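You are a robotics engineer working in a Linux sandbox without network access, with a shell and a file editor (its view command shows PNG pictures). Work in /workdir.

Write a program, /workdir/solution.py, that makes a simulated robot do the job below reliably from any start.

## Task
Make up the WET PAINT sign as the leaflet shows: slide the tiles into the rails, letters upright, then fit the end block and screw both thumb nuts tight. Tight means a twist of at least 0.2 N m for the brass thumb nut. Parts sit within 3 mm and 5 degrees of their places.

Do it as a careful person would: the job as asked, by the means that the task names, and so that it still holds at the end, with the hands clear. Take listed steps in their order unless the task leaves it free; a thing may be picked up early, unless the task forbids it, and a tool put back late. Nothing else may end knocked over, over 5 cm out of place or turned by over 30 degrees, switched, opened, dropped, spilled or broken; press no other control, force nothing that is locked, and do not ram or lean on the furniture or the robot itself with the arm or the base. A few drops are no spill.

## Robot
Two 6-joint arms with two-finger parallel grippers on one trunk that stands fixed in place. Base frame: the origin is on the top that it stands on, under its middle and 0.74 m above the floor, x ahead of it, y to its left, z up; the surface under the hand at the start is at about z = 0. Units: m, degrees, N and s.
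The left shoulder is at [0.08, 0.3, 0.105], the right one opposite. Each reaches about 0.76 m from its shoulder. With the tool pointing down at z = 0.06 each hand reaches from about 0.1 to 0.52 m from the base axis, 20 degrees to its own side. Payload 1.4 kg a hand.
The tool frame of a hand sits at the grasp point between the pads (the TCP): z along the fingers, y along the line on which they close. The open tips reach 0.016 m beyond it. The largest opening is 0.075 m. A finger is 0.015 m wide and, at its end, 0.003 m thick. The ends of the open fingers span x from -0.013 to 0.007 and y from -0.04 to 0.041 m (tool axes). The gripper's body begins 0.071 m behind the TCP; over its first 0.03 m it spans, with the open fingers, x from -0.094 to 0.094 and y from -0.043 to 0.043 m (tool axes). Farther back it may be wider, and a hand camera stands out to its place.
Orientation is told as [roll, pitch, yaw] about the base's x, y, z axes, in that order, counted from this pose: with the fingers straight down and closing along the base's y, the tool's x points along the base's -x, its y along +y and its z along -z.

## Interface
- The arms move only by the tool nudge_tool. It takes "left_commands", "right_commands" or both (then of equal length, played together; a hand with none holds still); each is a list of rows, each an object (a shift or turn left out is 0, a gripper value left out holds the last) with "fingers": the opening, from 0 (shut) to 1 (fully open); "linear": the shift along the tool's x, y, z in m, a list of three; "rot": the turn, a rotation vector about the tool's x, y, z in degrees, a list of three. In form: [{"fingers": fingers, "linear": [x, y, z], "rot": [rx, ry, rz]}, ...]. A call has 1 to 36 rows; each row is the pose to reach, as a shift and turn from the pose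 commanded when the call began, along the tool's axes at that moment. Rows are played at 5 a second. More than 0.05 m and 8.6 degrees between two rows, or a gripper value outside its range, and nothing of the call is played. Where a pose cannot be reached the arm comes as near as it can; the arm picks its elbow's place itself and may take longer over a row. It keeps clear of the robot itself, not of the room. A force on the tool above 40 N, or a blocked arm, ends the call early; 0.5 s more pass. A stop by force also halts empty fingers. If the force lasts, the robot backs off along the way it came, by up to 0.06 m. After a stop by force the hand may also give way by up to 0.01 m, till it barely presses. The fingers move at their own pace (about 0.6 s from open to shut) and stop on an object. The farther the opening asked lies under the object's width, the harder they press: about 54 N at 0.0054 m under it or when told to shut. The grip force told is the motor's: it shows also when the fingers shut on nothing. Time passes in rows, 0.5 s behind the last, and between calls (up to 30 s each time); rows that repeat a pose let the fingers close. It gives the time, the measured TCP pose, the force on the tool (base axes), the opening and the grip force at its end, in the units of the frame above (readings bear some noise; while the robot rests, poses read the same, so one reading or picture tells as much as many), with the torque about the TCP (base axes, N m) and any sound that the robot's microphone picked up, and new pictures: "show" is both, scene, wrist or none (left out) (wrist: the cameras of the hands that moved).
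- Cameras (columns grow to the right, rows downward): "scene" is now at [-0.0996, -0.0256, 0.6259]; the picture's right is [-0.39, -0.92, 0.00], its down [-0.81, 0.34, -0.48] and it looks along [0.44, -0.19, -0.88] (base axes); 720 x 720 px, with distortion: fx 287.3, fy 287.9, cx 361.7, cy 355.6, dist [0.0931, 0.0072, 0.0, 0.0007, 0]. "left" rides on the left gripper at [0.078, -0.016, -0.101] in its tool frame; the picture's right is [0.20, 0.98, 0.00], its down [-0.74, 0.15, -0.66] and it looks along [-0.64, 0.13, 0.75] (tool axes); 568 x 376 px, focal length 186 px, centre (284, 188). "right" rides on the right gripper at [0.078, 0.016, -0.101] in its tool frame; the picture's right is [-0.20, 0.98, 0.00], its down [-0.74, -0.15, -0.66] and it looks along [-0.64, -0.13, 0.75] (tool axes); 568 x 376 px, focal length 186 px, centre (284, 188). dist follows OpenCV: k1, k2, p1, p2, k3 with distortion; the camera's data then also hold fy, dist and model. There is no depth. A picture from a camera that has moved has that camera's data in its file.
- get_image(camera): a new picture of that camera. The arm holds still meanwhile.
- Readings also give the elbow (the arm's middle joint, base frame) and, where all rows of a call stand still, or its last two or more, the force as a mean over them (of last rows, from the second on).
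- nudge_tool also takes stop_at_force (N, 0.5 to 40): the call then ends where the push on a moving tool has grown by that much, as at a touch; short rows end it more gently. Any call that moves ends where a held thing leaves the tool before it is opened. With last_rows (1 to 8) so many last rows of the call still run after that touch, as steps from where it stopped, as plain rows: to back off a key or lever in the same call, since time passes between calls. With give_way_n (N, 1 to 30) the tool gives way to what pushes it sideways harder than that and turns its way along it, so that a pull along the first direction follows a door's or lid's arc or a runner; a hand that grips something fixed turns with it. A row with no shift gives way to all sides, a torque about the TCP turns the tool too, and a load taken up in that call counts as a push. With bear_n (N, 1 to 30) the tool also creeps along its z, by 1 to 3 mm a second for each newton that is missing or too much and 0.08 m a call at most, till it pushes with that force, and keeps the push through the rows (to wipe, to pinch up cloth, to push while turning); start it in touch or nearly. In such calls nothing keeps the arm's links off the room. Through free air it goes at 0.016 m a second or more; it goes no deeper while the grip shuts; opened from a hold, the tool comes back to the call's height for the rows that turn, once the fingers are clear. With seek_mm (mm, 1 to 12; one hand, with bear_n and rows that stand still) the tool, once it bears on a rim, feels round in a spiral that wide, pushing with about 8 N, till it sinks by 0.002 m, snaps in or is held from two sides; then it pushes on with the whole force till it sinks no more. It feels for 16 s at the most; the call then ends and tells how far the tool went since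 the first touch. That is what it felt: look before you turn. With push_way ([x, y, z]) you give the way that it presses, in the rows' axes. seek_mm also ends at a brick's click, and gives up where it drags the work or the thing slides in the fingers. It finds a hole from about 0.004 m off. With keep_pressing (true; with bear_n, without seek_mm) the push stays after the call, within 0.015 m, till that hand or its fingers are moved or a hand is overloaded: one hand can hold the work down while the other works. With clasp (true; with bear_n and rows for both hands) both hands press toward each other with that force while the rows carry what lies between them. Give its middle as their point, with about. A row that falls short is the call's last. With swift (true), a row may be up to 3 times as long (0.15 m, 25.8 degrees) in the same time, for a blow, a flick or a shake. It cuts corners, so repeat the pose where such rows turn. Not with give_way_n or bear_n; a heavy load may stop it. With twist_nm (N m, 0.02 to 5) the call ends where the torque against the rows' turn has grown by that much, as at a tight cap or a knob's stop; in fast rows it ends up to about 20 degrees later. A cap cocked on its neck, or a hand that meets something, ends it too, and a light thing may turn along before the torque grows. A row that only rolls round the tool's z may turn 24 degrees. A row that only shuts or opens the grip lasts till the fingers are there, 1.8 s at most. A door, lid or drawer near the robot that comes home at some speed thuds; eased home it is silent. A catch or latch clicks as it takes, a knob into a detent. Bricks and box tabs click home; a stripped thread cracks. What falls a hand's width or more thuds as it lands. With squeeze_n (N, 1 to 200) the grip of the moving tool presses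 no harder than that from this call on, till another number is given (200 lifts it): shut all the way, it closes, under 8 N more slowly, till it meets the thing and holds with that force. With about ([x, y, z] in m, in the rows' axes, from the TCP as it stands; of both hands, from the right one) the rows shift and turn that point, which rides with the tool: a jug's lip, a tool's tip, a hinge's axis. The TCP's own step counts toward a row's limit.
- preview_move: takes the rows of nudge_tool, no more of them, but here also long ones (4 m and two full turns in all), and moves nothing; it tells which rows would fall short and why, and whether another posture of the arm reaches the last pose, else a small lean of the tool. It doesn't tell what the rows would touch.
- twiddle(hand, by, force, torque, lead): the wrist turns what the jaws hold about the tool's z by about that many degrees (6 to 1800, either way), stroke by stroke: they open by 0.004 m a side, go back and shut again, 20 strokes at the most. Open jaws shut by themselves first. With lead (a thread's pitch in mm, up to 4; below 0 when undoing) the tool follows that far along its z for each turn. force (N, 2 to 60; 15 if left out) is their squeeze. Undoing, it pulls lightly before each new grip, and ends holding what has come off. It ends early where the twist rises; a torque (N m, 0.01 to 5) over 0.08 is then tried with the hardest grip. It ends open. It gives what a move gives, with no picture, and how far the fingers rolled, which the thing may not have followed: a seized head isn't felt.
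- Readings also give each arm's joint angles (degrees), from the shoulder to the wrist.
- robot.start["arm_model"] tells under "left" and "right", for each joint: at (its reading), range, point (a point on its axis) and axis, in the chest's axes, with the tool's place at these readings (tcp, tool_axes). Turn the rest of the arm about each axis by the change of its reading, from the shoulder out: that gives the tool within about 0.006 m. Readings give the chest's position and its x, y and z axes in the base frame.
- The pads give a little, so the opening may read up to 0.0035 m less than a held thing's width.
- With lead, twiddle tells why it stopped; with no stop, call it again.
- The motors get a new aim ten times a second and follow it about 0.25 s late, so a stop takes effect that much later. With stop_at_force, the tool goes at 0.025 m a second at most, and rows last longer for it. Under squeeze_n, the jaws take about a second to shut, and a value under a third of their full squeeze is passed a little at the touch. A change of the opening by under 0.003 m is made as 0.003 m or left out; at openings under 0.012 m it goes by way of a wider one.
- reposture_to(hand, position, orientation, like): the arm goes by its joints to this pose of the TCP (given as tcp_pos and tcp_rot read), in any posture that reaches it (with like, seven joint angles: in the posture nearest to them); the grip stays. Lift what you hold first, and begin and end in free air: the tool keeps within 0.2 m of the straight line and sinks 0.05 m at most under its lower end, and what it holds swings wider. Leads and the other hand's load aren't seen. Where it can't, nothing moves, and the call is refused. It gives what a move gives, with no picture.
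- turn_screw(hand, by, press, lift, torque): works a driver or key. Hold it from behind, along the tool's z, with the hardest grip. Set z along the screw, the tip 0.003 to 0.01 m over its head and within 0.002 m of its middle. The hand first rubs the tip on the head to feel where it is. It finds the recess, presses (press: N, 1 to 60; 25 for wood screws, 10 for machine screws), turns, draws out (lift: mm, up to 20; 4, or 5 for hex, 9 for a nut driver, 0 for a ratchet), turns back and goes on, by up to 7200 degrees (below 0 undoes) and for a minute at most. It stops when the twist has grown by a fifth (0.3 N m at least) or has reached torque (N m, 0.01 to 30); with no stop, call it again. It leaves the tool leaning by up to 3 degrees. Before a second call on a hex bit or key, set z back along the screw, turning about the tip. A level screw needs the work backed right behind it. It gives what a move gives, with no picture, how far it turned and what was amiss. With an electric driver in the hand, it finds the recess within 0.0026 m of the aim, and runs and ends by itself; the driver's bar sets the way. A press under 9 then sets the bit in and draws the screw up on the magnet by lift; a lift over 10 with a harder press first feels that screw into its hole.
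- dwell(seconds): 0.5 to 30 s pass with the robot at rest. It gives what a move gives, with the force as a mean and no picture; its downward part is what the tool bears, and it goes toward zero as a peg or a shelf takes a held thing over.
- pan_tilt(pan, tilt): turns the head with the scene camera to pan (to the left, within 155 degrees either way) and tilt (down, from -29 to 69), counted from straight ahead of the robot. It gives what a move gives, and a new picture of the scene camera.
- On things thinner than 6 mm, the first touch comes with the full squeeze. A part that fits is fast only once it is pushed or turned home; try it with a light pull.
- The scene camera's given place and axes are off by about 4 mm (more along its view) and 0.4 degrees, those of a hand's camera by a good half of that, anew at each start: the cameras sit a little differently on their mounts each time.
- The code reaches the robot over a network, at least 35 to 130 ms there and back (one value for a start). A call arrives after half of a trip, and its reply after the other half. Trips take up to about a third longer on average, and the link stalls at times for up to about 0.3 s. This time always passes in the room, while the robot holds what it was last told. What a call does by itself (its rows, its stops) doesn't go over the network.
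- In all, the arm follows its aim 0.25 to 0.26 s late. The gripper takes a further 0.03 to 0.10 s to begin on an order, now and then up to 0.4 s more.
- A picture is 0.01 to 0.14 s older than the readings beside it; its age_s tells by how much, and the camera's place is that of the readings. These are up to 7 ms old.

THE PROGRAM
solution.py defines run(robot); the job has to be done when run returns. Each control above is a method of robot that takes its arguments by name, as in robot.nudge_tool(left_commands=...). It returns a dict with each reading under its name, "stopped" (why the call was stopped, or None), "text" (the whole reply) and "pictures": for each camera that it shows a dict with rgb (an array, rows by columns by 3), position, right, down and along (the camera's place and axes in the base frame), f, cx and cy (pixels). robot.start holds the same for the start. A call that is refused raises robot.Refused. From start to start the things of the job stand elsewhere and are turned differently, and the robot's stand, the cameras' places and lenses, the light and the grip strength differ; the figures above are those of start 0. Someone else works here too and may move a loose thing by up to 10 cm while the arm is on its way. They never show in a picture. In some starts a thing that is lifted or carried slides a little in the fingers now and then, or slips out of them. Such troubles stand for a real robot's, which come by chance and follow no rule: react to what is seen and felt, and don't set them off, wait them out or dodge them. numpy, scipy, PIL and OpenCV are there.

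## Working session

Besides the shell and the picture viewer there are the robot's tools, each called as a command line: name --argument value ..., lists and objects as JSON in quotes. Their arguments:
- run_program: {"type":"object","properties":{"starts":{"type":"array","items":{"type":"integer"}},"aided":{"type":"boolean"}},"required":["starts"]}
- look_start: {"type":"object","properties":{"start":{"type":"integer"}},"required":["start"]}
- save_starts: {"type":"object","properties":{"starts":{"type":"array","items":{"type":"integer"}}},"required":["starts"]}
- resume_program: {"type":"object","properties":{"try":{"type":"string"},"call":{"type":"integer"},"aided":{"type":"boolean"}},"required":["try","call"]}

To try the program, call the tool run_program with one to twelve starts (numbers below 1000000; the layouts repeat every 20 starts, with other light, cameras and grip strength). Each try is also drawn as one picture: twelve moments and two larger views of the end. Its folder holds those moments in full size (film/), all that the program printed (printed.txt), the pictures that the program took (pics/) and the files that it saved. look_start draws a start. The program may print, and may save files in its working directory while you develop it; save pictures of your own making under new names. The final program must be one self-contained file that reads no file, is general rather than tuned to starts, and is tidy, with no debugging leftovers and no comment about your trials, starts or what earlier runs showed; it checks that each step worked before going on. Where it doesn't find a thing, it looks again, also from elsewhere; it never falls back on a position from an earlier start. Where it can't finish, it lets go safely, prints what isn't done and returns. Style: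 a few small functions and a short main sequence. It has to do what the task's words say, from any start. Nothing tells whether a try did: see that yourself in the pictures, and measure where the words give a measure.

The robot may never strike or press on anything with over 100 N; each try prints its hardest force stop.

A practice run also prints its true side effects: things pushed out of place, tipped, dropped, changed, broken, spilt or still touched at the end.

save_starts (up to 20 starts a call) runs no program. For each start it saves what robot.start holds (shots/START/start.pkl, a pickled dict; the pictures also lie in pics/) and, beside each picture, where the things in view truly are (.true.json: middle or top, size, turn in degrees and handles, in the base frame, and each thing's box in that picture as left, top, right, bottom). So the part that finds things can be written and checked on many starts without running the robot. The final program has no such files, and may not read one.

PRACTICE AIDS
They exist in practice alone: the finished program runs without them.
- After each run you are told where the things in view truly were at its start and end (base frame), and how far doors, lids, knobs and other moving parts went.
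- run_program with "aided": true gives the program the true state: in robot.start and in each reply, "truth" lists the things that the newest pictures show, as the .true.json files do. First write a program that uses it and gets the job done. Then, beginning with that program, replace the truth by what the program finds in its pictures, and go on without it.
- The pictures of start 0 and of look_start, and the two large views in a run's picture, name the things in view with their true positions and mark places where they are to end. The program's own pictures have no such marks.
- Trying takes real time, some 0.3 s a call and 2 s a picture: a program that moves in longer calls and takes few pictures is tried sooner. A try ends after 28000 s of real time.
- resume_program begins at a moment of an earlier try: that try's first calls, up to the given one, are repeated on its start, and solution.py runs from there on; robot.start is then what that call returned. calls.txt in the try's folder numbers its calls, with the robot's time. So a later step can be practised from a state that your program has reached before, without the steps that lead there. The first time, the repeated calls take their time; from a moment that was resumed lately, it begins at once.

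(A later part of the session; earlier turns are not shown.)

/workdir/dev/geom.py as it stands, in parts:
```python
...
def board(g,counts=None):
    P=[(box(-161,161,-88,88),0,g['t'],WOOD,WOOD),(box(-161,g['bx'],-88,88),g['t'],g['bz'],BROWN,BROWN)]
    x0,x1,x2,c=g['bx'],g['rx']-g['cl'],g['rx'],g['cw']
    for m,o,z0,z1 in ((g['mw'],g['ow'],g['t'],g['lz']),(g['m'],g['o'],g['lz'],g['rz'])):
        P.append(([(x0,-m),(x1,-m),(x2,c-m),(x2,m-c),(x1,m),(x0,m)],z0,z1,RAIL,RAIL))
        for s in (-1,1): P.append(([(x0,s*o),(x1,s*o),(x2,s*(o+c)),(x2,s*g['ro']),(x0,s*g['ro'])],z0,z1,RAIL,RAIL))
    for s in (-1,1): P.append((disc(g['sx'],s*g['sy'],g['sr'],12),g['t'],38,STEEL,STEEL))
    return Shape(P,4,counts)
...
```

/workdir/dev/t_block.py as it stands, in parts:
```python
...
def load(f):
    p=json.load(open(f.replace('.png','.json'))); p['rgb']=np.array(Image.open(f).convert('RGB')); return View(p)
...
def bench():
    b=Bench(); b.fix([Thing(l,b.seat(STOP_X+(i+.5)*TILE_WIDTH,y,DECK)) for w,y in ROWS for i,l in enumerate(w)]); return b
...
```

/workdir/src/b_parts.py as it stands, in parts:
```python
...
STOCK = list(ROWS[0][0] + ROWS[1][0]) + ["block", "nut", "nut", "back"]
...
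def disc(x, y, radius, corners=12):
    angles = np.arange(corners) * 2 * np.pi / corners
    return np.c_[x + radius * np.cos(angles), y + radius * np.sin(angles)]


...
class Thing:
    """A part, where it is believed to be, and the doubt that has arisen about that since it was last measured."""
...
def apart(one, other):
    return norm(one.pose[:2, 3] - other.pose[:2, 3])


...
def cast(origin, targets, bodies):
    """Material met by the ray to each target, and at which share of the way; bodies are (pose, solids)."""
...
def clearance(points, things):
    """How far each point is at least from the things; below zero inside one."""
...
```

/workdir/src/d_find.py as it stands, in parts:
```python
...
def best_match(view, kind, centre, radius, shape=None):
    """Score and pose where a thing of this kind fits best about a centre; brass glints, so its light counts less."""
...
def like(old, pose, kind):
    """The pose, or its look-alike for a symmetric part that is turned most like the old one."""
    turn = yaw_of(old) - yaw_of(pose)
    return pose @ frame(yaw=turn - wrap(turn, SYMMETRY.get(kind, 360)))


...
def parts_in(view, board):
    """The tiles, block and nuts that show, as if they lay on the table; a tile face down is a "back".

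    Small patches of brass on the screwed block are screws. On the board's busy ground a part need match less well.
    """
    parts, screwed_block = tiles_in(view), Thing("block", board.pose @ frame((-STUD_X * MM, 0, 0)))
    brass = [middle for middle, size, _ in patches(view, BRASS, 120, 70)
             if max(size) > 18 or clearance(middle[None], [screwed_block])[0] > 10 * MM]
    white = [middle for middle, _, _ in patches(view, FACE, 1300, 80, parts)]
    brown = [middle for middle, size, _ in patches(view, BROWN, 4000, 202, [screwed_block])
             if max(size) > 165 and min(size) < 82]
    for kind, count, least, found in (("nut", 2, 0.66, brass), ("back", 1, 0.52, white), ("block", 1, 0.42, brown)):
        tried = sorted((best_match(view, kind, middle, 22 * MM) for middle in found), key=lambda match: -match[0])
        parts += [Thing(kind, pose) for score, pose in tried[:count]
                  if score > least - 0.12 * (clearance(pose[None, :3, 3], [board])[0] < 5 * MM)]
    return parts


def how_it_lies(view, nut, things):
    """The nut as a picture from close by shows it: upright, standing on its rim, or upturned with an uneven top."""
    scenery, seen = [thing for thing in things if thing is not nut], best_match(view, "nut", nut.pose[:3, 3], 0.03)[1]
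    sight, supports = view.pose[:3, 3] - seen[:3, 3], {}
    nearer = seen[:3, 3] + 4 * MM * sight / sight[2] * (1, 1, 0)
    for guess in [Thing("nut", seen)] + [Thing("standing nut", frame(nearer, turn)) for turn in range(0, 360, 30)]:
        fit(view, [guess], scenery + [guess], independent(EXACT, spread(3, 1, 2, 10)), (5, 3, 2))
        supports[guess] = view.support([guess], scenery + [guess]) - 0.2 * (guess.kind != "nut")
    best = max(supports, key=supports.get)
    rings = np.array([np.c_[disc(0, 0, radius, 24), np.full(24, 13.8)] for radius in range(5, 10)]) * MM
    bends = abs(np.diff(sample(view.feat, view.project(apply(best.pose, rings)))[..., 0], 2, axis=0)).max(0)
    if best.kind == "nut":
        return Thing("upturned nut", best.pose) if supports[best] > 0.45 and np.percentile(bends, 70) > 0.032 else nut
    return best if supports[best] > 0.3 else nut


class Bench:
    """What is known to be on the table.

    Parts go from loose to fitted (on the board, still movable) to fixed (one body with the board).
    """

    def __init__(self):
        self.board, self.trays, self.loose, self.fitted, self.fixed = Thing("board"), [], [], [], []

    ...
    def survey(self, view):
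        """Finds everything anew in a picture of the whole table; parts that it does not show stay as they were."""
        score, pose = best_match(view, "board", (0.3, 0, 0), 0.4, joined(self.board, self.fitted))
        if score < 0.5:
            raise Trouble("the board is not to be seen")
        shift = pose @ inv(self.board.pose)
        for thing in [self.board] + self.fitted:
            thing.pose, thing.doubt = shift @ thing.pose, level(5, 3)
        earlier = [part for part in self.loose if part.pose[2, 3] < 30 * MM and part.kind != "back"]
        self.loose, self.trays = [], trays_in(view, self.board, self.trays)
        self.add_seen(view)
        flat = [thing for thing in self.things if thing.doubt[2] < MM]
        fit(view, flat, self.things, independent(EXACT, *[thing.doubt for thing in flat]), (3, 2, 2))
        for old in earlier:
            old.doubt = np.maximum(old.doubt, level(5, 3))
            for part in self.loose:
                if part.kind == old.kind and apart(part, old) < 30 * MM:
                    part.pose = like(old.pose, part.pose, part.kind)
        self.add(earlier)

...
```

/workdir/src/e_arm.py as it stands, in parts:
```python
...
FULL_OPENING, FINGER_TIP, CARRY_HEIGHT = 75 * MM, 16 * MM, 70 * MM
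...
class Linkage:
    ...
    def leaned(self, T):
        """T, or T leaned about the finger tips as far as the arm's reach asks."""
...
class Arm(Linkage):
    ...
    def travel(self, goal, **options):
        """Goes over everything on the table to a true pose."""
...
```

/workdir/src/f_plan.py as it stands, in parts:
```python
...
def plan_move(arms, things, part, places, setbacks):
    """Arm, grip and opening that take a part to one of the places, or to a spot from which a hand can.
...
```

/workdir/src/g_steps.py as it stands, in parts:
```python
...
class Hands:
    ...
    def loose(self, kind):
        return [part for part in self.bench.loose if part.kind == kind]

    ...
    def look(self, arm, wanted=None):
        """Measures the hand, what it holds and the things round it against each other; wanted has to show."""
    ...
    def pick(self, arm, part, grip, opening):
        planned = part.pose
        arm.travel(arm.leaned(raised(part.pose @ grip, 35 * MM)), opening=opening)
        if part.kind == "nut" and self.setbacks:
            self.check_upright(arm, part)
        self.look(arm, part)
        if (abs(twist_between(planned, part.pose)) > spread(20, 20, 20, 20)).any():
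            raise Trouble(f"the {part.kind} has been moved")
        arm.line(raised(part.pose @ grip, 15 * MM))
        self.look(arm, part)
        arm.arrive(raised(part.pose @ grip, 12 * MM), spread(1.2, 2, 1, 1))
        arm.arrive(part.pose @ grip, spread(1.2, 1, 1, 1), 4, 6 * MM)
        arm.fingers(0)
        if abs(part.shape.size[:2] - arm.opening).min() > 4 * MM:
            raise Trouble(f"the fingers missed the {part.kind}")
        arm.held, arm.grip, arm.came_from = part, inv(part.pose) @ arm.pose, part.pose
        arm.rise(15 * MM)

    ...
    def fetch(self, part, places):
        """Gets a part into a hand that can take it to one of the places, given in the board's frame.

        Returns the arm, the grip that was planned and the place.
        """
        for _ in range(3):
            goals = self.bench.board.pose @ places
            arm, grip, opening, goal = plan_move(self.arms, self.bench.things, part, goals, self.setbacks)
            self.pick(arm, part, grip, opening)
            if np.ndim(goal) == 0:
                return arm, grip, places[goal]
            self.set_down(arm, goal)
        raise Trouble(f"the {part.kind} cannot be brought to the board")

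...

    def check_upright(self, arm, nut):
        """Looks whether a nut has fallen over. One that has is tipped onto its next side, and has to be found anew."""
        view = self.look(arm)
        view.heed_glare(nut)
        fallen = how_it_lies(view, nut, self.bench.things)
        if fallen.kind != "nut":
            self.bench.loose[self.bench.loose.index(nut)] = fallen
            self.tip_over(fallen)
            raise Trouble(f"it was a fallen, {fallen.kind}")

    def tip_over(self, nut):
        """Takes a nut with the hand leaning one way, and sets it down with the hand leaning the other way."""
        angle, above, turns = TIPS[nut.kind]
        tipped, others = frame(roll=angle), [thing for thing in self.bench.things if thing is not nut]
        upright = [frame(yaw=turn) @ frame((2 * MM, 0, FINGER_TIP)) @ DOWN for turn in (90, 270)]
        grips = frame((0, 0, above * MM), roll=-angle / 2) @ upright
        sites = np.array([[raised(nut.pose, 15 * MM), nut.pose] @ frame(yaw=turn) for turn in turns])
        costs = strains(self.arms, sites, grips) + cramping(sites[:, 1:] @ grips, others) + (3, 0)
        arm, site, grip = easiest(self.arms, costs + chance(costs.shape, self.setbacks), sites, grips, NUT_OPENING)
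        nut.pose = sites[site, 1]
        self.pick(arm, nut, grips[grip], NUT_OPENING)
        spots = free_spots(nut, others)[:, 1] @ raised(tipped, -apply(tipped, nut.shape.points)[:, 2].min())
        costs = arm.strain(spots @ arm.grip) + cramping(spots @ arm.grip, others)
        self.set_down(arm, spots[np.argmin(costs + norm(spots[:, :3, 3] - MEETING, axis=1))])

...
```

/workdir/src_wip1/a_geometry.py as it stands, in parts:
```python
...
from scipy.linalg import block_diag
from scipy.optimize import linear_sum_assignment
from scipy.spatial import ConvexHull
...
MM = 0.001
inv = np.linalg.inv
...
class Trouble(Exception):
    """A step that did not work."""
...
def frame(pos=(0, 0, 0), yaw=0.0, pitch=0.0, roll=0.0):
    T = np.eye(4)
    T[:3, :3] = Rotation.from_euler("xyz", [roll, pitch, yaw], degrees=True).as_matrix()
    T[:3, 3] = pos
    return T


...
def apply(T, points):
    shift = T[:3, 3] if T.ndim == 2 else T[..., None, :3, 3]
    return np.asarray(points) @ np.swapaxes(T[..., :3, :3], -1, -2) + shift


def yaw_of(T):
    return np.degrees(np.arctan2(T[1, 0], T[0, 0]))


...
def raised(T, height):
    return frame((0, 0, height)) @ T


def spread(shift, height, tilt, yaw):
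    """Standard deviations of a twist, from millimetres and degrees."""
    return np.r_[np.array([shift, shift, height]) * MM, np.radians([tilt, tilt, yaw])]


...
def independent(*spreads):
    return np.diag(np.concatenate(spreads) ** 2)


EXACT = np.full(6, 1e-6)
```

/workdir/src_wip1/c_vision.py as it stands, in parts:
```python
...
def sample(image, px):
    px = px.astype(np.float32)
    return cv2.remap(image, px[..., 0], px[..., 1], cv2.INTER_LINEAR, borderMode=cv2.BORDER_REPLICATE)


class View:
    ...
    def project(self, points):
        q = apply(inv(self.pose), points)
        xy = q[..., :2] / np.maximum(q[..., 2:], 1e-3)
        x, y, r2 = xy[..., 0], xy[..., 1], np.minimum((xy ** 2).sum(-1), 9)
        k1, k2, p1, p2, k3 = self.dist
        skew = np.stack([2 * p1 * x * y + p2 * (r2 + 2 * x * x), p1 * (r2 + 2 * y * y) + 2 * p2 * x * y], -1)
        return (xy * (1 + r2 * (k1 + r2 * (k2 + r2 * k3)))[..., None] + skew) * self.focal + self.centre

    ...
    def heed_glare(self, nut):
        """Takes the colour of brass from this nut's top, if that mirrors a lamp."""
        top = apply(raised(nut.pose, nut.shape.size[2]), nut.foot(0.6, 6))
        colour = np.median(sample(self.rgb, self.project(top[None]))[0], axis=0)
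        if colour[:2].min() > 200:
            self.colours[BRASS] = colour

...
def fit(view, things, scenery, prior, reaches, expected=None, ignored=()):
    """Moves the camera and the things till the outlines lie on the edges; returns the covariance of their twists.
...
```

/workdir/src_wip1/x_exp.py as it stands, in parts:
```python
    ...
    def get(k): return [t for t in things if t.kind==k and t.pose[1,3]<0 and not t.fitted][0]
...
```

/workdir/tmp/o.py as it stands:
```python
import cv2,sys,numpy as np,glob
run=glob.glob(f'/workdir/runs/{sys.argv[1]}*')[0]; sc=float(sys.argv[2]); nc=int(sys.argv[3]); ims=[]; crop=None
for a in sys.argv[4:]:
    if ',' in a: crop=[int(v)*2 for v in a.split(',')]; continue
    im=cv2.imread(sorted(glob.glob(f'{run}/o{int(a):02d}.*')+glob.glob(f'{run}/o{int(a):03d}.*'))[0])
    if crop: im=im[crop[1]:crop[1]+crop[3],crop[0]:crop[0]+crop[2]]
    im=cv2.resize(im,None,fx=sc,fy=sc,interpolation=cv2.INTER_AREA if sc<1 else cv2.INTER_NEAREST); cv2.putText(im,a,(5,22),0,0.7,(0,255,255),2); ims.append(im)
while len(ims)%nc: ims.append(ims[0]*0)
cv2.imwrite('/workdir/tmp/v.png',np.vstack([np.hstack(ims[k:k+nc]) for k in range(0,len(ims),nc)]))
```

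View /workdir/tmp/v.png

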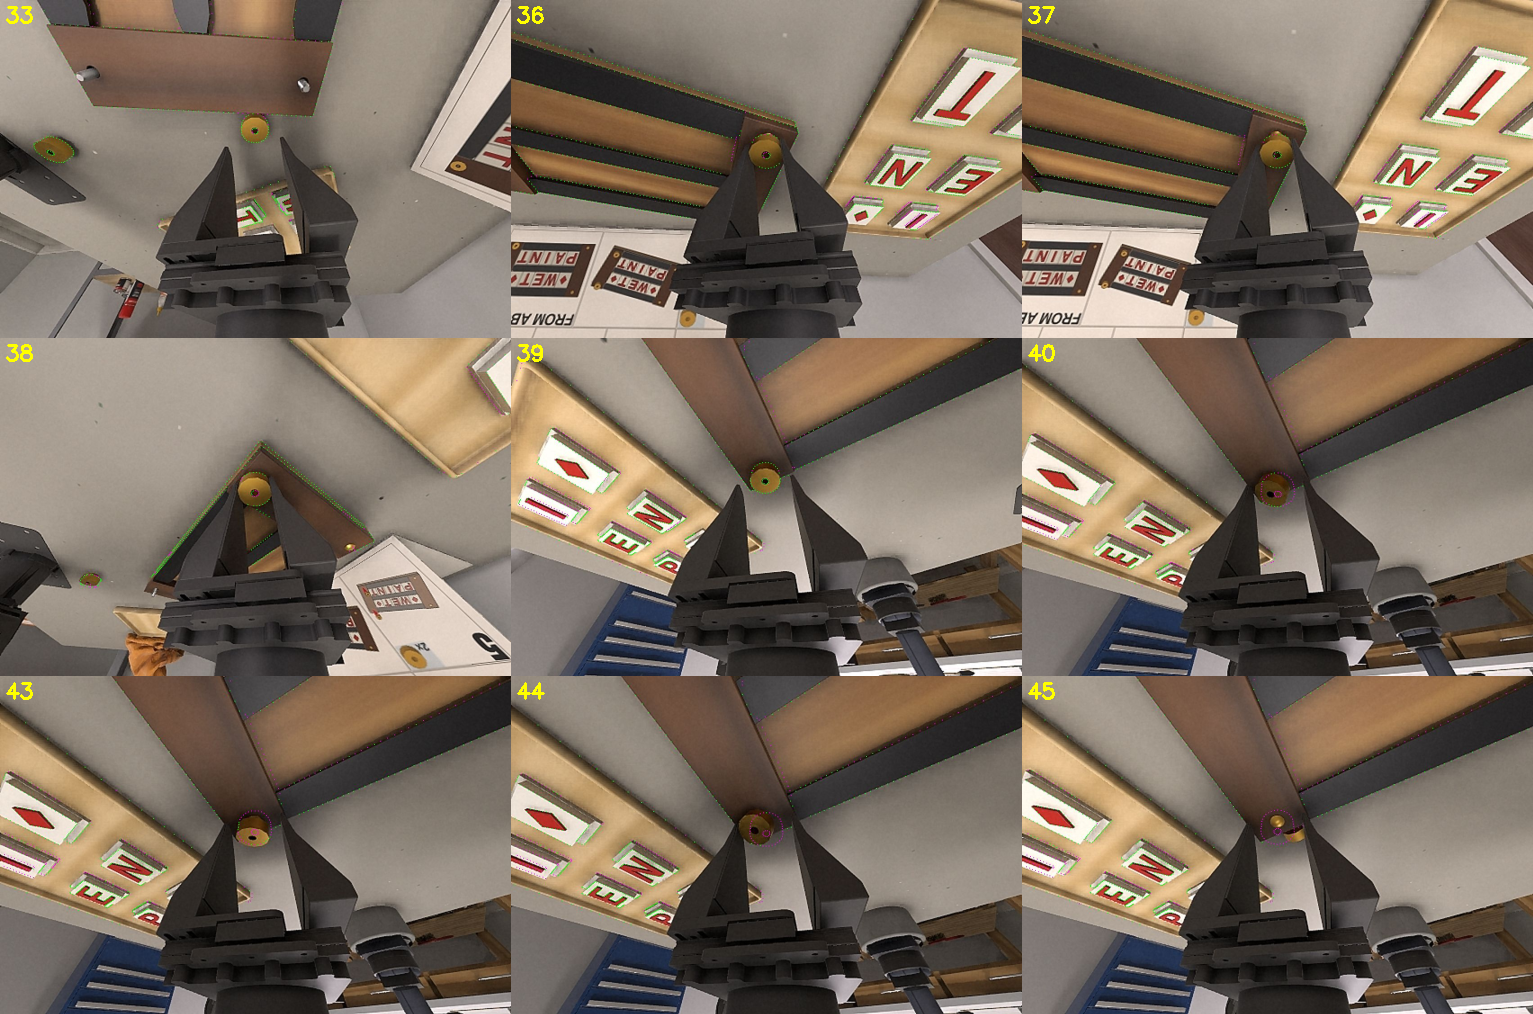

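```bash
cd /workdir && python3 tmp/o.py 050_start553 0.66 2 12 13 19 22; sed -n '/DROP block/,/a thumb nut/p' runs/050_start544/out.txt | sed 's/tray:.*nut\[/nut[/' | cut -c1-170 | head -40;  sed -n '/DROP nut/,/strokes/p' runs/050_start547/out.txt | sed 's/tray:.*nut\[/nut[/' | cut -c1-170 | head -44
```

```text
 DROP block [ 478. -343.   50.] on board [-226.3  -97.2   49.8 -177. ]
the end block: dropped on purpose
 S10 board[392, -111, 0]:0.97 nut[246, -281, 0]:0.71 block[498, -349, 0]:0.00 W:0.54
 plan block [ 498. -349.    0.] right turn 90 lean 16 op 64 1 calls 5
   effort 1
   effort 2
 L11 c63 r FAIL[ 0.  0.  0. -0. -0. -0.] A:0.02 W:0.22
the end block: the block is not where it was
 S12 board[397, -114, 0]:0.90 nut[154, -358, 0]:0.71 block[504, -355, 0]:0.00
 plan block [ 504. -355.    0.] right turn 90 lean 16 op 64 1 calls 5
   effort 1
   effort 2
 L13 c77 r FAIL[0. 0. 0. 0. 0. 0.] W:0.01
the end block: the block is not where it was
 S14 board[394, -113, 0]:0.98 nut[152, -356, 0]:0.71 block[500, -353, 0]:0.00
 plan block [ 500. -353.    0.] right turn 90 lean 16 op 56 1 calls 5
   effort 1
   effort 2
 L15 c91 r FAIL[0. 0. 0. 0. 0. 0.] board:0.34 W:0.00
the end block: the block is not where it was
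 S16 board[392, -111, 0]:0.98 nut[150, -354, 0]:0.71 block[497, -349, 0]:0.00 W:0.57
 L17 c100 l [-2.7 -1.7  2.8  0.1  0.8 -0.9] >board:0.99 T:0.36 W:0.00
 L18 c102 l [-0.1 -2.6  1.2 -0.1  0.  -0. ] 
 L19 c104 l [ 0.6 -0.8  1.2 -0.2 -0.2 -0.1] nut:0.25 nut:0.13
 L20 c109 r [-2.8 -0.4  0.1  0.3 -5.  -2.6] >board:0.83 A:0.44 *:0.33
 L21 c111 r [ 0.5  0.9 -2.8 -0.1  0.   0.3] *:0.37
 L22 c113 r [ 2.1 -0.3  0.4  0.  -0.1 -0.2] T:0.24 N:0.43 E:0.23
 cal left [ 0.4  0.3 -0.1  0.3 -0.6 -0.3] [ 0.1 -0.7  3.5  0.1 -0.  -0.1] lens [-0.8  1.7 -3.   0.  -0.  -0.2] 0.93
 cal right [ 0.3 -0.2 -0.4 -3.8  0.8  2.6] [-17.9  -6.9  -0.2  -0.3  -0.2   0.1] lens [-1.6 -2.2 -1.3  0.2  0.   0.2] 0.85
 plan block [ 479. -340.    9.] right turn 90 lean 16 op 64 1 calls 6
 L23 c124 r [-0.9 -1.3 -0.3  0.2  0.1 -0.2] board:0.37 >block:0.80
 L24 c126 r [ 0.4  1.1 -0.3 -0.   0.   0.2] board:0.25 >block:0.65
 L25 c135 r [-2.1 -0.1 -3.4 -0.7  0.1  0.2] >board:0.98 held [-0.3  1.4  0.1 -0.6 -0.1  0.1] 0.59 @[ 135.5    1.    47.5 -179.7] @[ 135.5    1.    47.5 -179.7]
 L26 c137 r [-0.3  0.5 -0.3  0.  -0.   0. ] >board:0.88 held [-0.4 -0.4 -0.8 -0.2 -0.   0.2] 0.55 @[ 137.2    0.9   40.8 -180. ] @[ 137.2    0.9   40.8 -180. ]
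 L27 c140 r [-0.3 -0.   0.2  0.   0.1 -0. ] >board:0.94 held [-0.1  0.5  0.7 -0.   0.  -0. ] 0.55 @[137.4  -0.2  38.9 179.9] @[137.4  -0.2  38.9 179.9]
   settle left [ 0.7 -0.4  0.7 -0.2  0.  -0. ] 5
 L28 c150 r [ 1.2 -1.  -0.2  0.   0.  -0.1]  @[137.1   0.1  13.9 179.9]
== a thumb nut t=354 call [150]
 DROP nut [ 288. -338.   49.] on board [ 67.4 334.8  48.   -5.8]
a thumb nut: dropped on purpose
 S38 board[250, 1, 0]:0.81 nut[295, -335, 4]:0.63
 plan nut [ 295. -335.    4.] right turn -90 lean 8 op 42 0 calls 8
 L39 c281 r [ 0.1  0.3  0.2  0.  -0.  -0.1] nut:0.44
 LIES nut [ 291. -330.    6.] -180
 L40 c282 r [-0.1 -0.1 -0.1 -0.  -0.   0. ] >nut:0.93
   effort 1
 L41 c284 r [-0.   0.  -0.1  0.2  0.1 -0.3] *:0.21 >nut:0.80
   settle left [ 0.5  1.  -3.8  0.2 -0.   0. ] 4
   settle left [ 0.2  0.6 -3.8  0.1 -0.3  0.1] 4
a thumb nut: the right hand does not get to its place
 S42 board[246, 0, 0]:0.74 nut[294, -337, 4]:0.63
 plan nut [ 294. -337.    4.] right turn -150 lean 0 op 42 0 calls 6
 L43 c311 r [-1.3  0.2 -0.5 -0.1  0.   0.3] 
 LIES nut [ 294. -333.    5.] -179
 L44 c312 r [ 0.3 -0.1  0.  -0.  -0.  -0. ] >nut:0.51
 L45 c314 r [-0.3 -0.6  0.2  0.1  0.  -0.2] >nut:0.46
   settle left [-0.1  0.5 -5.2  0.1  0.1  0.3] 4
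   settle left [-0.   0.2 -5.1  0.2  0.2 -0. ] 4
a thumb nut: the right hand does not get to its place
 S46 board[248, 1, 0]:0.79 nut[295, -336, 4]:0.61
 plan nut [ 295. -336.    4.] right turn 90 lean 0 op 34 4 calls 6
 L47 c340 r [ 0.1  1.5  0.6 -0.1  0.1  0.1] 
 LIES standing nut [ 290. -340.    4.] 25
 L48 c344 r [-0.8 -0.1 -0.6  0.2  0.1 -0.1] >standing nut:0.55
   effort 1
 L49 c346 r [ 0.1  0.  -0.   0.2  0.   0.1] >standing nut:0.50
   settle left [ 0.5  0.5 -3.8  0.4  0.   0.1] 4
   settle left [ 0.4  0.5 -3.6  0.  -0.1  0.2] 4
a thumb nut: the right hand does not get to its place
 S50 board[250, 1, 0]:0.80 nut[298, -333, 4]:0.59
 L51 c366 l [ 0.1  3.2  0.8  0.2  0.4 -2. ] >board:0.67 T:0.54 nut:0.36
 L52 c368 l [ 0.9 -0.2 -0.9  0.2  0.  -0.5] 
 L53 c370 l [-1.   1.3  0.7 -0.5 -0.6 -0.3] 
 L54 c375 r [-6.1 11.5  1.4  3.  -1.4 -1.3] >board:0.67 A:0.00
 L55 c377 r [ 0.1  1.7  0.8 -0.   0.2  0. ] A:0.02 nut:0.08
 L56 c379 r [ 0.5  1.4  0.8  0.5 -0.7  0.1] 
 cal left [ 0.1  0.5  0.   0.2 -0.7 -2.2] [ 1.7  5.5  1.7  0.2 -0.3 -0. ] lens [-2.3 -1.3  6.1  0.  -0.2 -0.3] 0.91
 cal right [-0.1  0.4 -0.3 -3.1 -2.1  1. ] [-14.7  -0.8   4.1  -0.    0.1  -0. ] lens [ 1.5 -1.5 -0.1  0.1  0.1  0.3] 0.93
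 plan nut [ 294. -337.   13.] right turn 150 lean 0 op 34 3 calls 6
 L57 c390 r [ 1.   0.1 -0.2  0.2  0.  -0.1] 
 LIES nut [ 295. -337.   13.] -180
 L58 c391 r [-0.1 -0.1  0.1  0.1  0.   0. ] >nut:0.64
```

View /workdir/tmp/v.png

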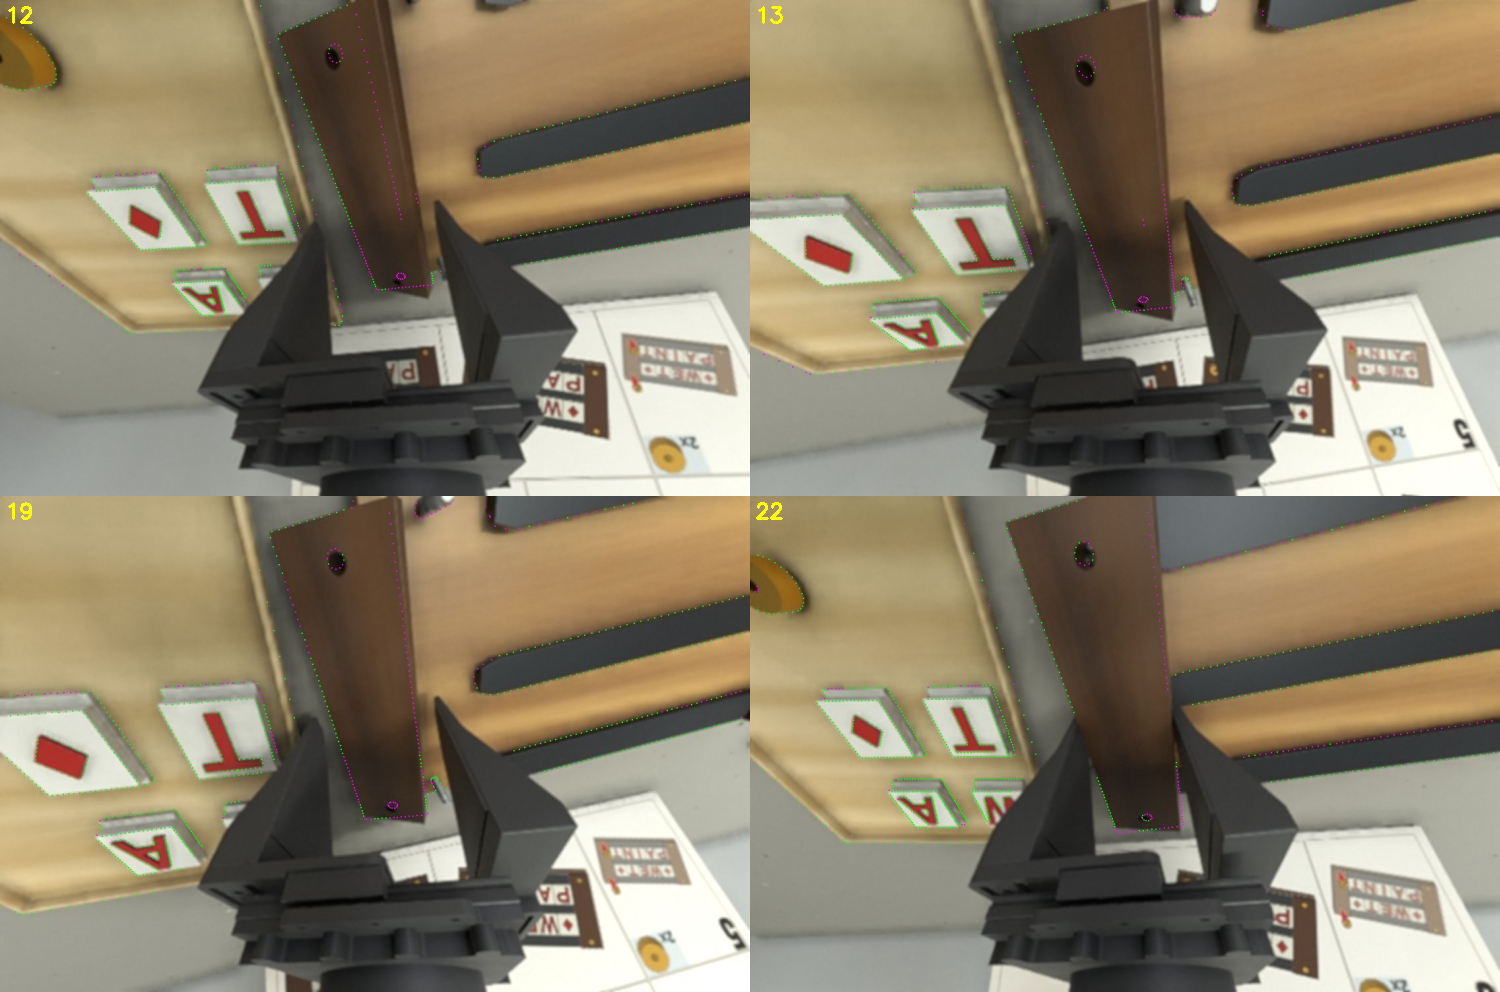

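```bash
cd /workdir && python3 - <<'E'
def sub(f,a,b):
    s=open(f).read(); assert s.count(a)==1,(f,a,s.count(a)); open(f,'w').write(s.replace(a,b))
sub('src/a_geometry.py','import linear_sum_assignment','import linear_sum_assignment, linprog')
s=open('src/d_find.py').read()
i=s.index('def how_it_lies'); j=s.index('class Bench')
s=s[:i]+'''def rested(part, pose, share, things):
    """The part as it would come to rest from this pose: askew, if this share of its underside spans an edge."""
    foot, flat = part.foot(share, 13), frame((*pose[:2, 3], 0), yaw_of(pose))
    bodies = [(thing.pose, thing.shape.solids) for thing in things]
    heights = 1 - np.minimum(cast(flat[:3, 3] + (0, 0, 1), apply(flat, foot), bodies)[1], 1)
    *slopes, height = linprog([0, 0, 1], -(foot + (0, 0, 1)), -heights, bounds=(None, None)).x
    return Thing(part.kind, flat @ frame((0, 0, height), 0, *np.degrees(np.arctan(slopes)) * (-1, 1)))


def likeliest(view, guesses, scenery):
    """Fits each guess to the picture; returns the one that the edges bear out best, and its support."""
    for guess in guesses:
        fit(view, [guess], scenery + [guess], independent(EXACT, spread(4, 2, 3, 6)), (8, 5, 3, 2))
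    return max(((guess, view.support([guess], scenery + [guess])) for guess in guesses), key=lambda pair: pair[1])


def how_it_lies(view, part, things):
    """A part that may have fallen, as a picture from close by shows it.

    A nut may also stand on its rim, or be upturned: then its hub makes the top look uneven.
    """
    scenery = [thing for thing in things if thing is not part]
    seen = like(part.pose, best_match(view, part.kind, part.pose[:3, 3], 35 * MM)[1], part.kind)
    sight = view.pose[:3, 3] - seen[:3, 3]
    places = [frame(sight / sight[2] * (height * MM - seen[2, 3])) @ seen for height in (0, 4, 8, 13, 19, 26)]
    best, support = likeliest(view, [rested(part, T, share, scenery) for T in places for share in (0.6, 1.1)], scenery)
    if part.kind == "nut":
        nearer = best.pose[:3, 3] + sight / sight[2] * (4 * MM, 4 * MM, 0)
        wheel, more = likeliest(view, [Thing("standing nut", frame(nearer, turn)) for turn in range(0, 360, 30)], scenery)
        rings = np.array([np.c_[disc(0, 0, radius, 24), np.full(24, 13.8)] for radius in range(5, 10)]) * MM
        bends = abs(np.diff(sample(view.feat, view.project(apply(best.pose, rings)))[..., 0], 2, axis=0)).max(0)
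        if more > support + 0.2:
            best, support = wheel, more
        elif np.percentile(bends, 70) > 0.032:
            best = Thing("upturned nut", best.pose)
    return best if support > 0.45 else part


'''+s[j:]
open('src/d_find.py','w').write(s)
sub('src/d_find.py','''    for kind, count, least, found in (("nut", 2, 0.66, brass), ("back", 1, 0.52, white), ("block", 1, 0.42, brown)):
        tried = sorted((best_match(view, kind, middle, 22 * MM) for middle in found), key=lambda match: -match[0])
        parts += [Thing(kind, pose) for score, pose in tried[:count]
                  if score > least - 0.12 * (clearance(pose[None, :3, 3], [board])[0] < 5 * MM)]
    return parts
''','''    for kind, least, found in (("nut", 0.66, brass), ("back", 0.52, white), ("block", 0.42, brown)):
        tried = sorted((best_match(view, kind, middle, 22 * MM) for middle in found), key=lambda match: -match[0])
        for score, pose in tried:
            part, on_board = Thing(kind, pose), clearance(pose[None, :3, 3], [board])[0] < 5 * MM
            if score > least - 0.12 * on_board and all(apart(part, better) > 15 * MM for better in parts):
                parts.append(part)
    return parts
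''')
sub('src/d_find.py','''        shift = pose @ inv(self.board.pose)
''','''        shift = (like(self.board.pose, pose, "board") if self.fitted or self.fixed else pose) @ inv(self.board.pose)
''')
s=open('src/g_steps.py').read()
i=s.index('    def check_upright'); j=s.index('    def tip_over')
s=s[:i]+'''    def inspect(self, part, places):
        """Looks closely at how a part lies. A fallen nut is tipped onto its next side, and has to be found anew."""
        arm, grip, _, _ = plan_move(self.arms, self.bench.things, part, self.bench.board.pose @ places, self.setbacks)
        arm.travel(arm.leaned(raised(part.pose @ grip, 45 * MM)), opening=FULL_OPENING)
        view = self.look(arm)
        if part.kind == "nut":
            view.heed_glare(part)
        found = how_it_lies(view, part, self.bench.things)
        if found.kind != part.kind:
            self.bench.loose[self.bench.loose.index(part)] = found
            self.tip_over(found)
            raise Trouble(f"the nut had fallen over")
        part.pose, part.doubt = found.pose, spread(2, 2, 2, 2)

'''.replace('f"the nut had','"the nut had')+s[j:]
open('src/g_steps.py','w').write(s)
sub('src/g_steps.py','''        if part.kind == "nut" and self.setbacks:
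            self.check_upright(arm, part)
''','')
sub('src/g_steps.py','''        for _ in range(3):
            goals = self''','''        if self.setbacks and part.kind in STOCK:
            self.inspect(part, places)
        for _ in range(3):
            goals = self''')
E
grep -n "SYMMETRY" src/*.py; for s in 553 544 547 540 549 551; do python3 - <<E
import pickle
C=pickle.load(open('/workdir/runs/050_start$s/calls.pkl','rb'))
g=lambda k:(k.get('right_commands') or k.get('left_commands'))
print($s,[c2 for (c1,k1,_),(c2,k2,_) in zip(C,C[1:]) if c2==c1+1 and len(g(k1))==1==len(g(k2)) and g(k2)[0].get('fingers')==0 and (g(k1)[0].get('fingers') or 0)>0.2])
E
done
```

```text
src/b_parts.py:13:SYMMETRY = {"back": 180, "*": 180, "I": 180, "N": 180, "block": 180, "nut": 1}
src/d_find.py:24:    for yaw in np.arange(0, SYMMETRY.get(kind, 360), 5) - 180:
src/d_find.py:34:    return pose @ frame(yaw=turn - wrap(turn, SYMMETRY.get(kind, 360)))
src/g_steps.py:263:        if abs(side - y) < 5 and abs(wrap(turn, SYMMETRY.get(letter, 360))) < 10 and 0 < x < APRON_X - 5:
553 [44]
544 [49, 185]
547 [47, 263]
540 [47]
549 [48]
551 [45]
```

```bash
cd /workdir && ls && cat mk.sh && wc -l src/*.py && cat src/d_find.py
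```

```text
__pycache__
build.sh
dev
mk.sh
pics
runs
shots
solution.py
src
src_v1
src_v2
src_v3
src_v4
src_v5
src_v6
src_v7
src_v8
src_wip1
start0
tmp
#!/bin/bash
cd /workdir; ./build.sh a_geometry.py b_parts.py c_vision.py d_find.py e_arm.py f_plan.py g_steps.py "$@"; python3 -m py_compile solution.py && wc -l solution.py
    89 src/a_geometry.py
   181 src/b_parts.py
   153 src/c_vision.py
   216 src/d_find.py
   396 src/e_arm.py
   108 src/f_plan.py
   479 src/g_steps.py
    18 src/x_data.py
   100 src/x_exp.py
     9 src/x_fric.py
     8 src/x_nut.py
    24 src/x_prev.py
     7 src/y_quiet.py
   112 src/z_debug.py
    18 src/z_drop.py
    41 src/z_exp.py
    18 src/z_short.py
    17 src/z_t.py
    27 src/z_tip.py
  2021 total
# ---------------------------------------------------------------- finding things

def plan_of(shape, cell, margin):
    """How a shape looks from above, as features."""
    half = np.round((shape.size[:2] / 2 + margin) / cell).astype(int)
    fine = np.zeros((*(4 * (2 * half[::-1] + 1)), 3), np.float32)
    fine[:] = (COLOURS[TABLE] + COLOURS[TRAY]) / 2
    for outline, _, _, top, _ in sorted(shape.prisms, key=lambda prism: prism[2]):
        corners = (np.array(outline) * MM / cell + half) * 4 + 1.5
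        cv2.fillPoly(fine, [corners.round().astype(np.int32)], COLOURS[top].tolist())
    coarse = cv2.resize(fine, None, fx=0.25, fy=0.25, interpolation=cv2.INTER_AREA)
    return features(cv2.GaussianBlur(coarse, (0, 0), 0.6))


def best_match(view, kind, centre, radius, shape=None):
    """Score and pose where a thing of this kind fits best about a centre; brass glints, so its light counts less."""
    shape, weights = shape or SHAPES[kind], np.float32([0.4 if kind == "nut" else 1, 1, 1])
    cell, height = max(2 * MM, shape.size.max() / 70), {"block": 6, "nut": 9, "board": 17}.get(kind, 12) * MM
    plan = plan_of(shape, cell, 0 if kind in GLYPHS else 7 * MM)
    steps, half = int(radius / cell), np.array(plan.shape[1::-1]) // 2
    grid = np.dstack(np.meshgrid(*[np.arange(-steps - h, steps + h + 1) * cell for h in half], [height]))
    grain = np.random.default_rng(0).normal(0, 0.02, grid.shape).astype(np.float32)
    found = []
    for yaw in np.arange(0, SYMMETRY.get(kind, 360), 5) - 180:
        chart = sample(view.feat, view.project(apply(frame(centre, yaw), grid))) + grain
        _, score, _, at = cv2.minMaxLoc(cv2.matchTemplate(chart * weights, plan * weights, cv2.TM_CCOEFF_NORMED))
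        found.append((score, frame(centre, yaw) @ frame((*(np.array(at) - steps) * cell, 0))))
    return max(found, key=lambda match: match[0])


def like(old, pose, kind):
    """The pose, or its look-alike for a symmetric part that is turned most like the old one."""
    turn = yaw_of(old) - yaw_of(pose)
    return pose @ frame(yaw=turn - wrap(turn, SYMMETRY.get(kind, 360)))


def patches(view, material, smallest, longest, hidden=()):
    """Patches of a material's colour within the arms' range, off the hidden things: middle, size (mm), turn."""
    grid = np.dstack(np.meshgrid(np.arange(-50, 600, 2), np.arange(-800, 750, 2), [13])) * MM
    px = view.project(grid)
    chart, shown = sample(view.feat, px), view.inside(px)
    grey = shown & (norm(chart[..., 1:], axis=-1) < 0.2)
    light, redder, yellower = np.moveaxis(chart - (np.median(chart[grey], axis=0) if grey.any() else 0), -1, 0)
    mask = shown & {RED: redder - yellower > 0.3,
                    FACE: (light > 0.1) & (abs(redder) < 0.1) & (abs(yellower) < 0.12),
                    BRASS: (yellower > 0.45) & (redder < 0.3),
                    BROWN: (redder > 0.12) & (abs(yellower - 0.14) < 0.16) & (light < -0.08),
                    TRAY: (yellower > 0.14) & (redder < 0.28) & (light > -0.15)}[material]
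    for thing in hidden:
        mask &= (abs(apply(inv(thing.pose), grid)) > thing.shape.size / 2 + 10 * MM)[..., :2].any(-1)
    mask = cv2.morphologyEx(mask.astype(np.uint8), cv2.MORPH_OPEN, np.ones((7, 7) if material == BROWN else (1, 1)))
    count, labels, stats, _ = cv2.connectedComponentsWithStats(mask)
    boxes = [cv2.minAreaRect((grid[labels == k][:, :2] / MM).astype(np.float32))
             for k in range(1, count) if stats[k, cv2.CC_STAT_AREA] * 4 > smallest]
    return [(np.r_[middle, 0] * MM, size, turn) for middle, size, turn in boxes if max(size) < longest]


def trays_in(view, board, earlier):
    """The trays, each where it suits the picture better: at its patch of colour, or where it was before."""
    trays = earlier + [Thing("tray", frame(middle, turn + 90 * (size[0] > size[1])))
                       for middle, size, turn in patches(view, TRAY, 15000, 320, [board]) if min(size) > 190]
    for tray in trays:
        tray.doubt = level(5, 3)
        fit(view, [tray], [tray], independent(EXACT, tray.doubt), (4, 3))
    trays.sort(key=lambda tray: -view.support([tray], [tray]))
    return [tray for k, tray in enumerate(trays) if all(apart(tray, better) > 0.2 for better in trays[:k])]


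def tiles_in(view):
    """The tiles that show, each red patch given the letter that suits it best among those of the sign."""
    letters = ROWS[0][0] + ROWS[1][0]
    tried = [{letter: best_match(view, letter, middle, 8 * MM) for letter in GLYPHS}
             for middle, _, _ in patches(view, RED, 140, 64)]
    scores = np.array([[spot[letter][0] for letter in letters] for spot in tried]).reshape(-1, len(letters))
    return [Thing(letters[k], tried[i][letters[k]][1]) for i, k in zip(*linear_sum_assignment(scores, maximize=True))
            if scores[i, k] > max(0.6, scores[i].max() - 0.06)]


def parts_in(view, board):
    """The tiles, block and nuts that show, as if they lay on the table; a tile face down is a "back".

    Small patches of brass on the screwed block are screws. On the board's busy ground a part need match less well.
    """
    parts, screwed_block = tiles_in(view), Thing("block", board.pose @ frame((-STUD_X * MM, 0, 0)))
    brass = [middle for middle, size, _ in patches(view, BRASS, 120, 70)
             if max(size) > 18 or clearance(middle[None], [screwed_block])[0] > 10 * MM]
    white = [middle for middle, _, _ in patches(view, FACE, 1300, 80, parts)]
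    brown = [middle for middle, size, _ in patches(view, BROWN, 4000, 202, [screwed_block])
             if max(size) > 165 and min(size) < 82]
    for kind, least, found in (("nut", 0.66, brass), ("back", 0.52, white), ("block", 0.42, brown)):
        tried = sorted((best_match(view, kind, middle, 22 * MM) for middle in found), key=lambda match: -match[0])
        for score, pose in tried:
            part, on_board = Thing(kind, pose), clearance(pose[None, :3, 3], [board])[0] < 5 * MM
            if score > least - 0.12 * on_board and all(apart(part, better) > 15 * MM for better in parts):
                parts.append(part)
    return parts


def rested(part, pose, share, things):
    """The part as it would come to rest from this pose: askew, if this share of its underside spans an edge."""
    foot, flat = part.foot(share, 13), frame((*pose[:2, 3], 0), yaw_of(pose))
    bodies = [(thing.pose, thing.shape.solids) for thing in things]
    heights = 1 - np.minimum(cast(flat[:3, 3] + (0, 0, 1), apply(flat, foot), bodies)[1], 1)
    *slopes, height = linprog([0, 0, 1], -(foot + (0, 0, 1)), -heights, bounds=(None, None)).x
    return Thing(part.kind, flat @ frame((0, 0, height), 0, *np.degrees(np.arctan(slopes)) * (-1, 1)))


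def likeliest(view, guesses, scenery):
    """Fits each guess to the picture; returns the one that the edges bear out best, and its support."""
    for guess in guesses:
        fit(view, [guess], scenery + [guess], independent(EXACT, spread(4, 2, 3, 6)), (8, 5, 3, 2))
    return max(((guess, view.support([guess], scenery + [guess])) for guess in guesses), key=lambda pair: pair[1])


def how_it_lies(view, part, things):
    """A part that may have fallen, as a picture from close by shows it.

    A nut may also stand on its rim, or be upturned: then its hub makes the top look uneven.
    """
    scenery = [thing for thing in things if thing is not part]
    seen = like(part.pose, best_match(view, part.kind, part.pose[:3, 3], 35 * MM)[1], part.kind)
    sight = view.pose[:3, 3] - seen[:3, 3]
    places = [frame(sight / sight[2] * (height * MM - seen[2, 3])) @ seen for height in (0, 4, 8, 13, 19, 26)]
    best, support = likeliest(view, [rested(part, T, share, scenery) for T in places for share in (0.6, 1.1)], scenery)
    if part.kind == "nut":
        nearer = best.pose[:3, 3] + sight / sight[2] * (4 * MM, 4 * MM, 0)
        wheel, more = likeliest(view, [Thing("standing nut", frame(nearer, turn)) for turn in range(0, 360, 30)], scenery)
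        rings = np.array([np.c_[disc(0, 0, radius, 24), np.full(24, 13.8)] for radius in range(5, 10)]) * MM
        bends = abs(np.diff(sample(view.feat, view.project(apply(best.pose, rings)))[..., 0], 2, axis=0)).max(0)
        if more > support + 0.2:
            best, support = wheel, more
        elif np.percentile(bends, 70) > 0.032:
            best = Thing("upturned nut", best.pose)
    return best if support > 0.45 else part


class Bench:
    """What is known to be on the table.

    Parts go from loose to fitted (on the board, still movable) to fixed (one body with the board).
    """

    def __init__(self):
        self.board, self.trays, self.loose, self.fitted, self.fixed = Thing("board"), [], [], [], []

    @property
    def things(self):
        return [self.board] + self.fitted + self.trays + self.loose

    def seat(self, x, y, z):
        """The pose of a part at this place on the board (mm)."""
        return self.board.pose @ frame(np.array([x, y, z]) * MM)

    def place_of(self, thing):
        """Where on the board a thing is (mm), and how it is turned against it."""
        T = inv(self.board.pose) @ thing.pose
        return *(T[:3, 3] / MM), yaw_of(T)

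    def mount(self, part):
        self.loose.remove(part)
        self.fitted.append(part)

    def fix(self, parts):
        self.board.shape = joined(self.board, parts)
        self.fixed += [(part.kind, inv(self.board.pose) @ part.pose) for part in parts]
        self.loose = [part for part in self.loose if part not in parts]
        self.fitted = [part for part in self.fitted if part not in parts]

    def survey(self, view):
        """Finds everything anew in a picture of the whole table; parts that it does not show stay as they were."""
        score, pose = best_match(view, "board", (0.3, 0, 0), 0.4, joined(self.board, self.fitted))
        if score < 0.5:
            raise Trouble("the board is not to be seen")
        shift = (like(self.board.pose, pose, "board") if self.fitted or self.fixed else pose) @ inv(self.board.pose)
        for thing in [self.board] + self.fitted:
            thing.pose, thing.doubt = shift @ thing.pose, level(5, 3)
        earlier = [part for part in self.loose if part.pose[2, 3] < 30 * MM and part.kind != "back"]
        self.loose, self.trays = [], trays_in(view, self.board, self.trays)
        self.add_seen(view)
        flat = [thing for thing in self.things if thing.doubt[2] < MM]
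        fit(view, flat, self.things, independent(EXACT, *[thing.doubt for thing in flat]), (3, 2, 2))
        for old in earlier:
            old.doubt = np.maximum(old.doubt, level(5, 3))
            for part in self.loose:
                if part.kind == old.kind and apart(part, old) < 30 * MM:
                    part.pose = like(old.pose, part.pose, part.kind)
        self.add(earlier)

    def add_seen(self, view):
        parts = parts_in(view, self.board)
        for part in parts:
            self.lay(part, view.pose[:3, 3])
        self.add(parts)

    def add(self, parts):
        """Adds those of the parts that are not known yet."""
        known = self.loose + self.fitted + [Thing(kind, self.board.pose @ place) for kind, place in self.fixed]
        kinds = [thing.kind for thing in known]
        for part in parts:
            gaps = {thing: apart(thing, part) for thing in known if thing.kind == part.kind}
            if min(gaps.values(), default=np.inf) < 1.3 * part.shape.size[0]:
                known.remove(min(gaps, key=gaps.get))
            elif kinds.count(part.kind) < STOCK.count(part.kind):
                self.loose.append(part)
                kinds.append(part.kind)

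    def lay(self, part, eye):
        """Moves a part along the line of sight, from the table onto what lies under it or would hide it."""
        foot, top = apply(part.pose, part.foot(0.8, 13)), (0, 0, part.shape.size[2])
        bodies = [(thing.pose, thing.shape.solids) for thing in [self.board] + self.trays]
        hidden = np.mean(cast(eye, foot + top, bodies)[1] < 1) > 0.4
        source = eye - top if hidden else part.pose[:3, 3] + (0, 0, 1)
        heights = source[2] * (1 - np.minimum(cast(source, foot, bodies)[1], 1))
        part.pose = frame((eye - part.pose[:3, 3]) * np.median(heights) / eye[2]) @ part.pose
        if heights.max() > 6 * MM:
            part.doubt = spread(6, 5, 8, 4)
```

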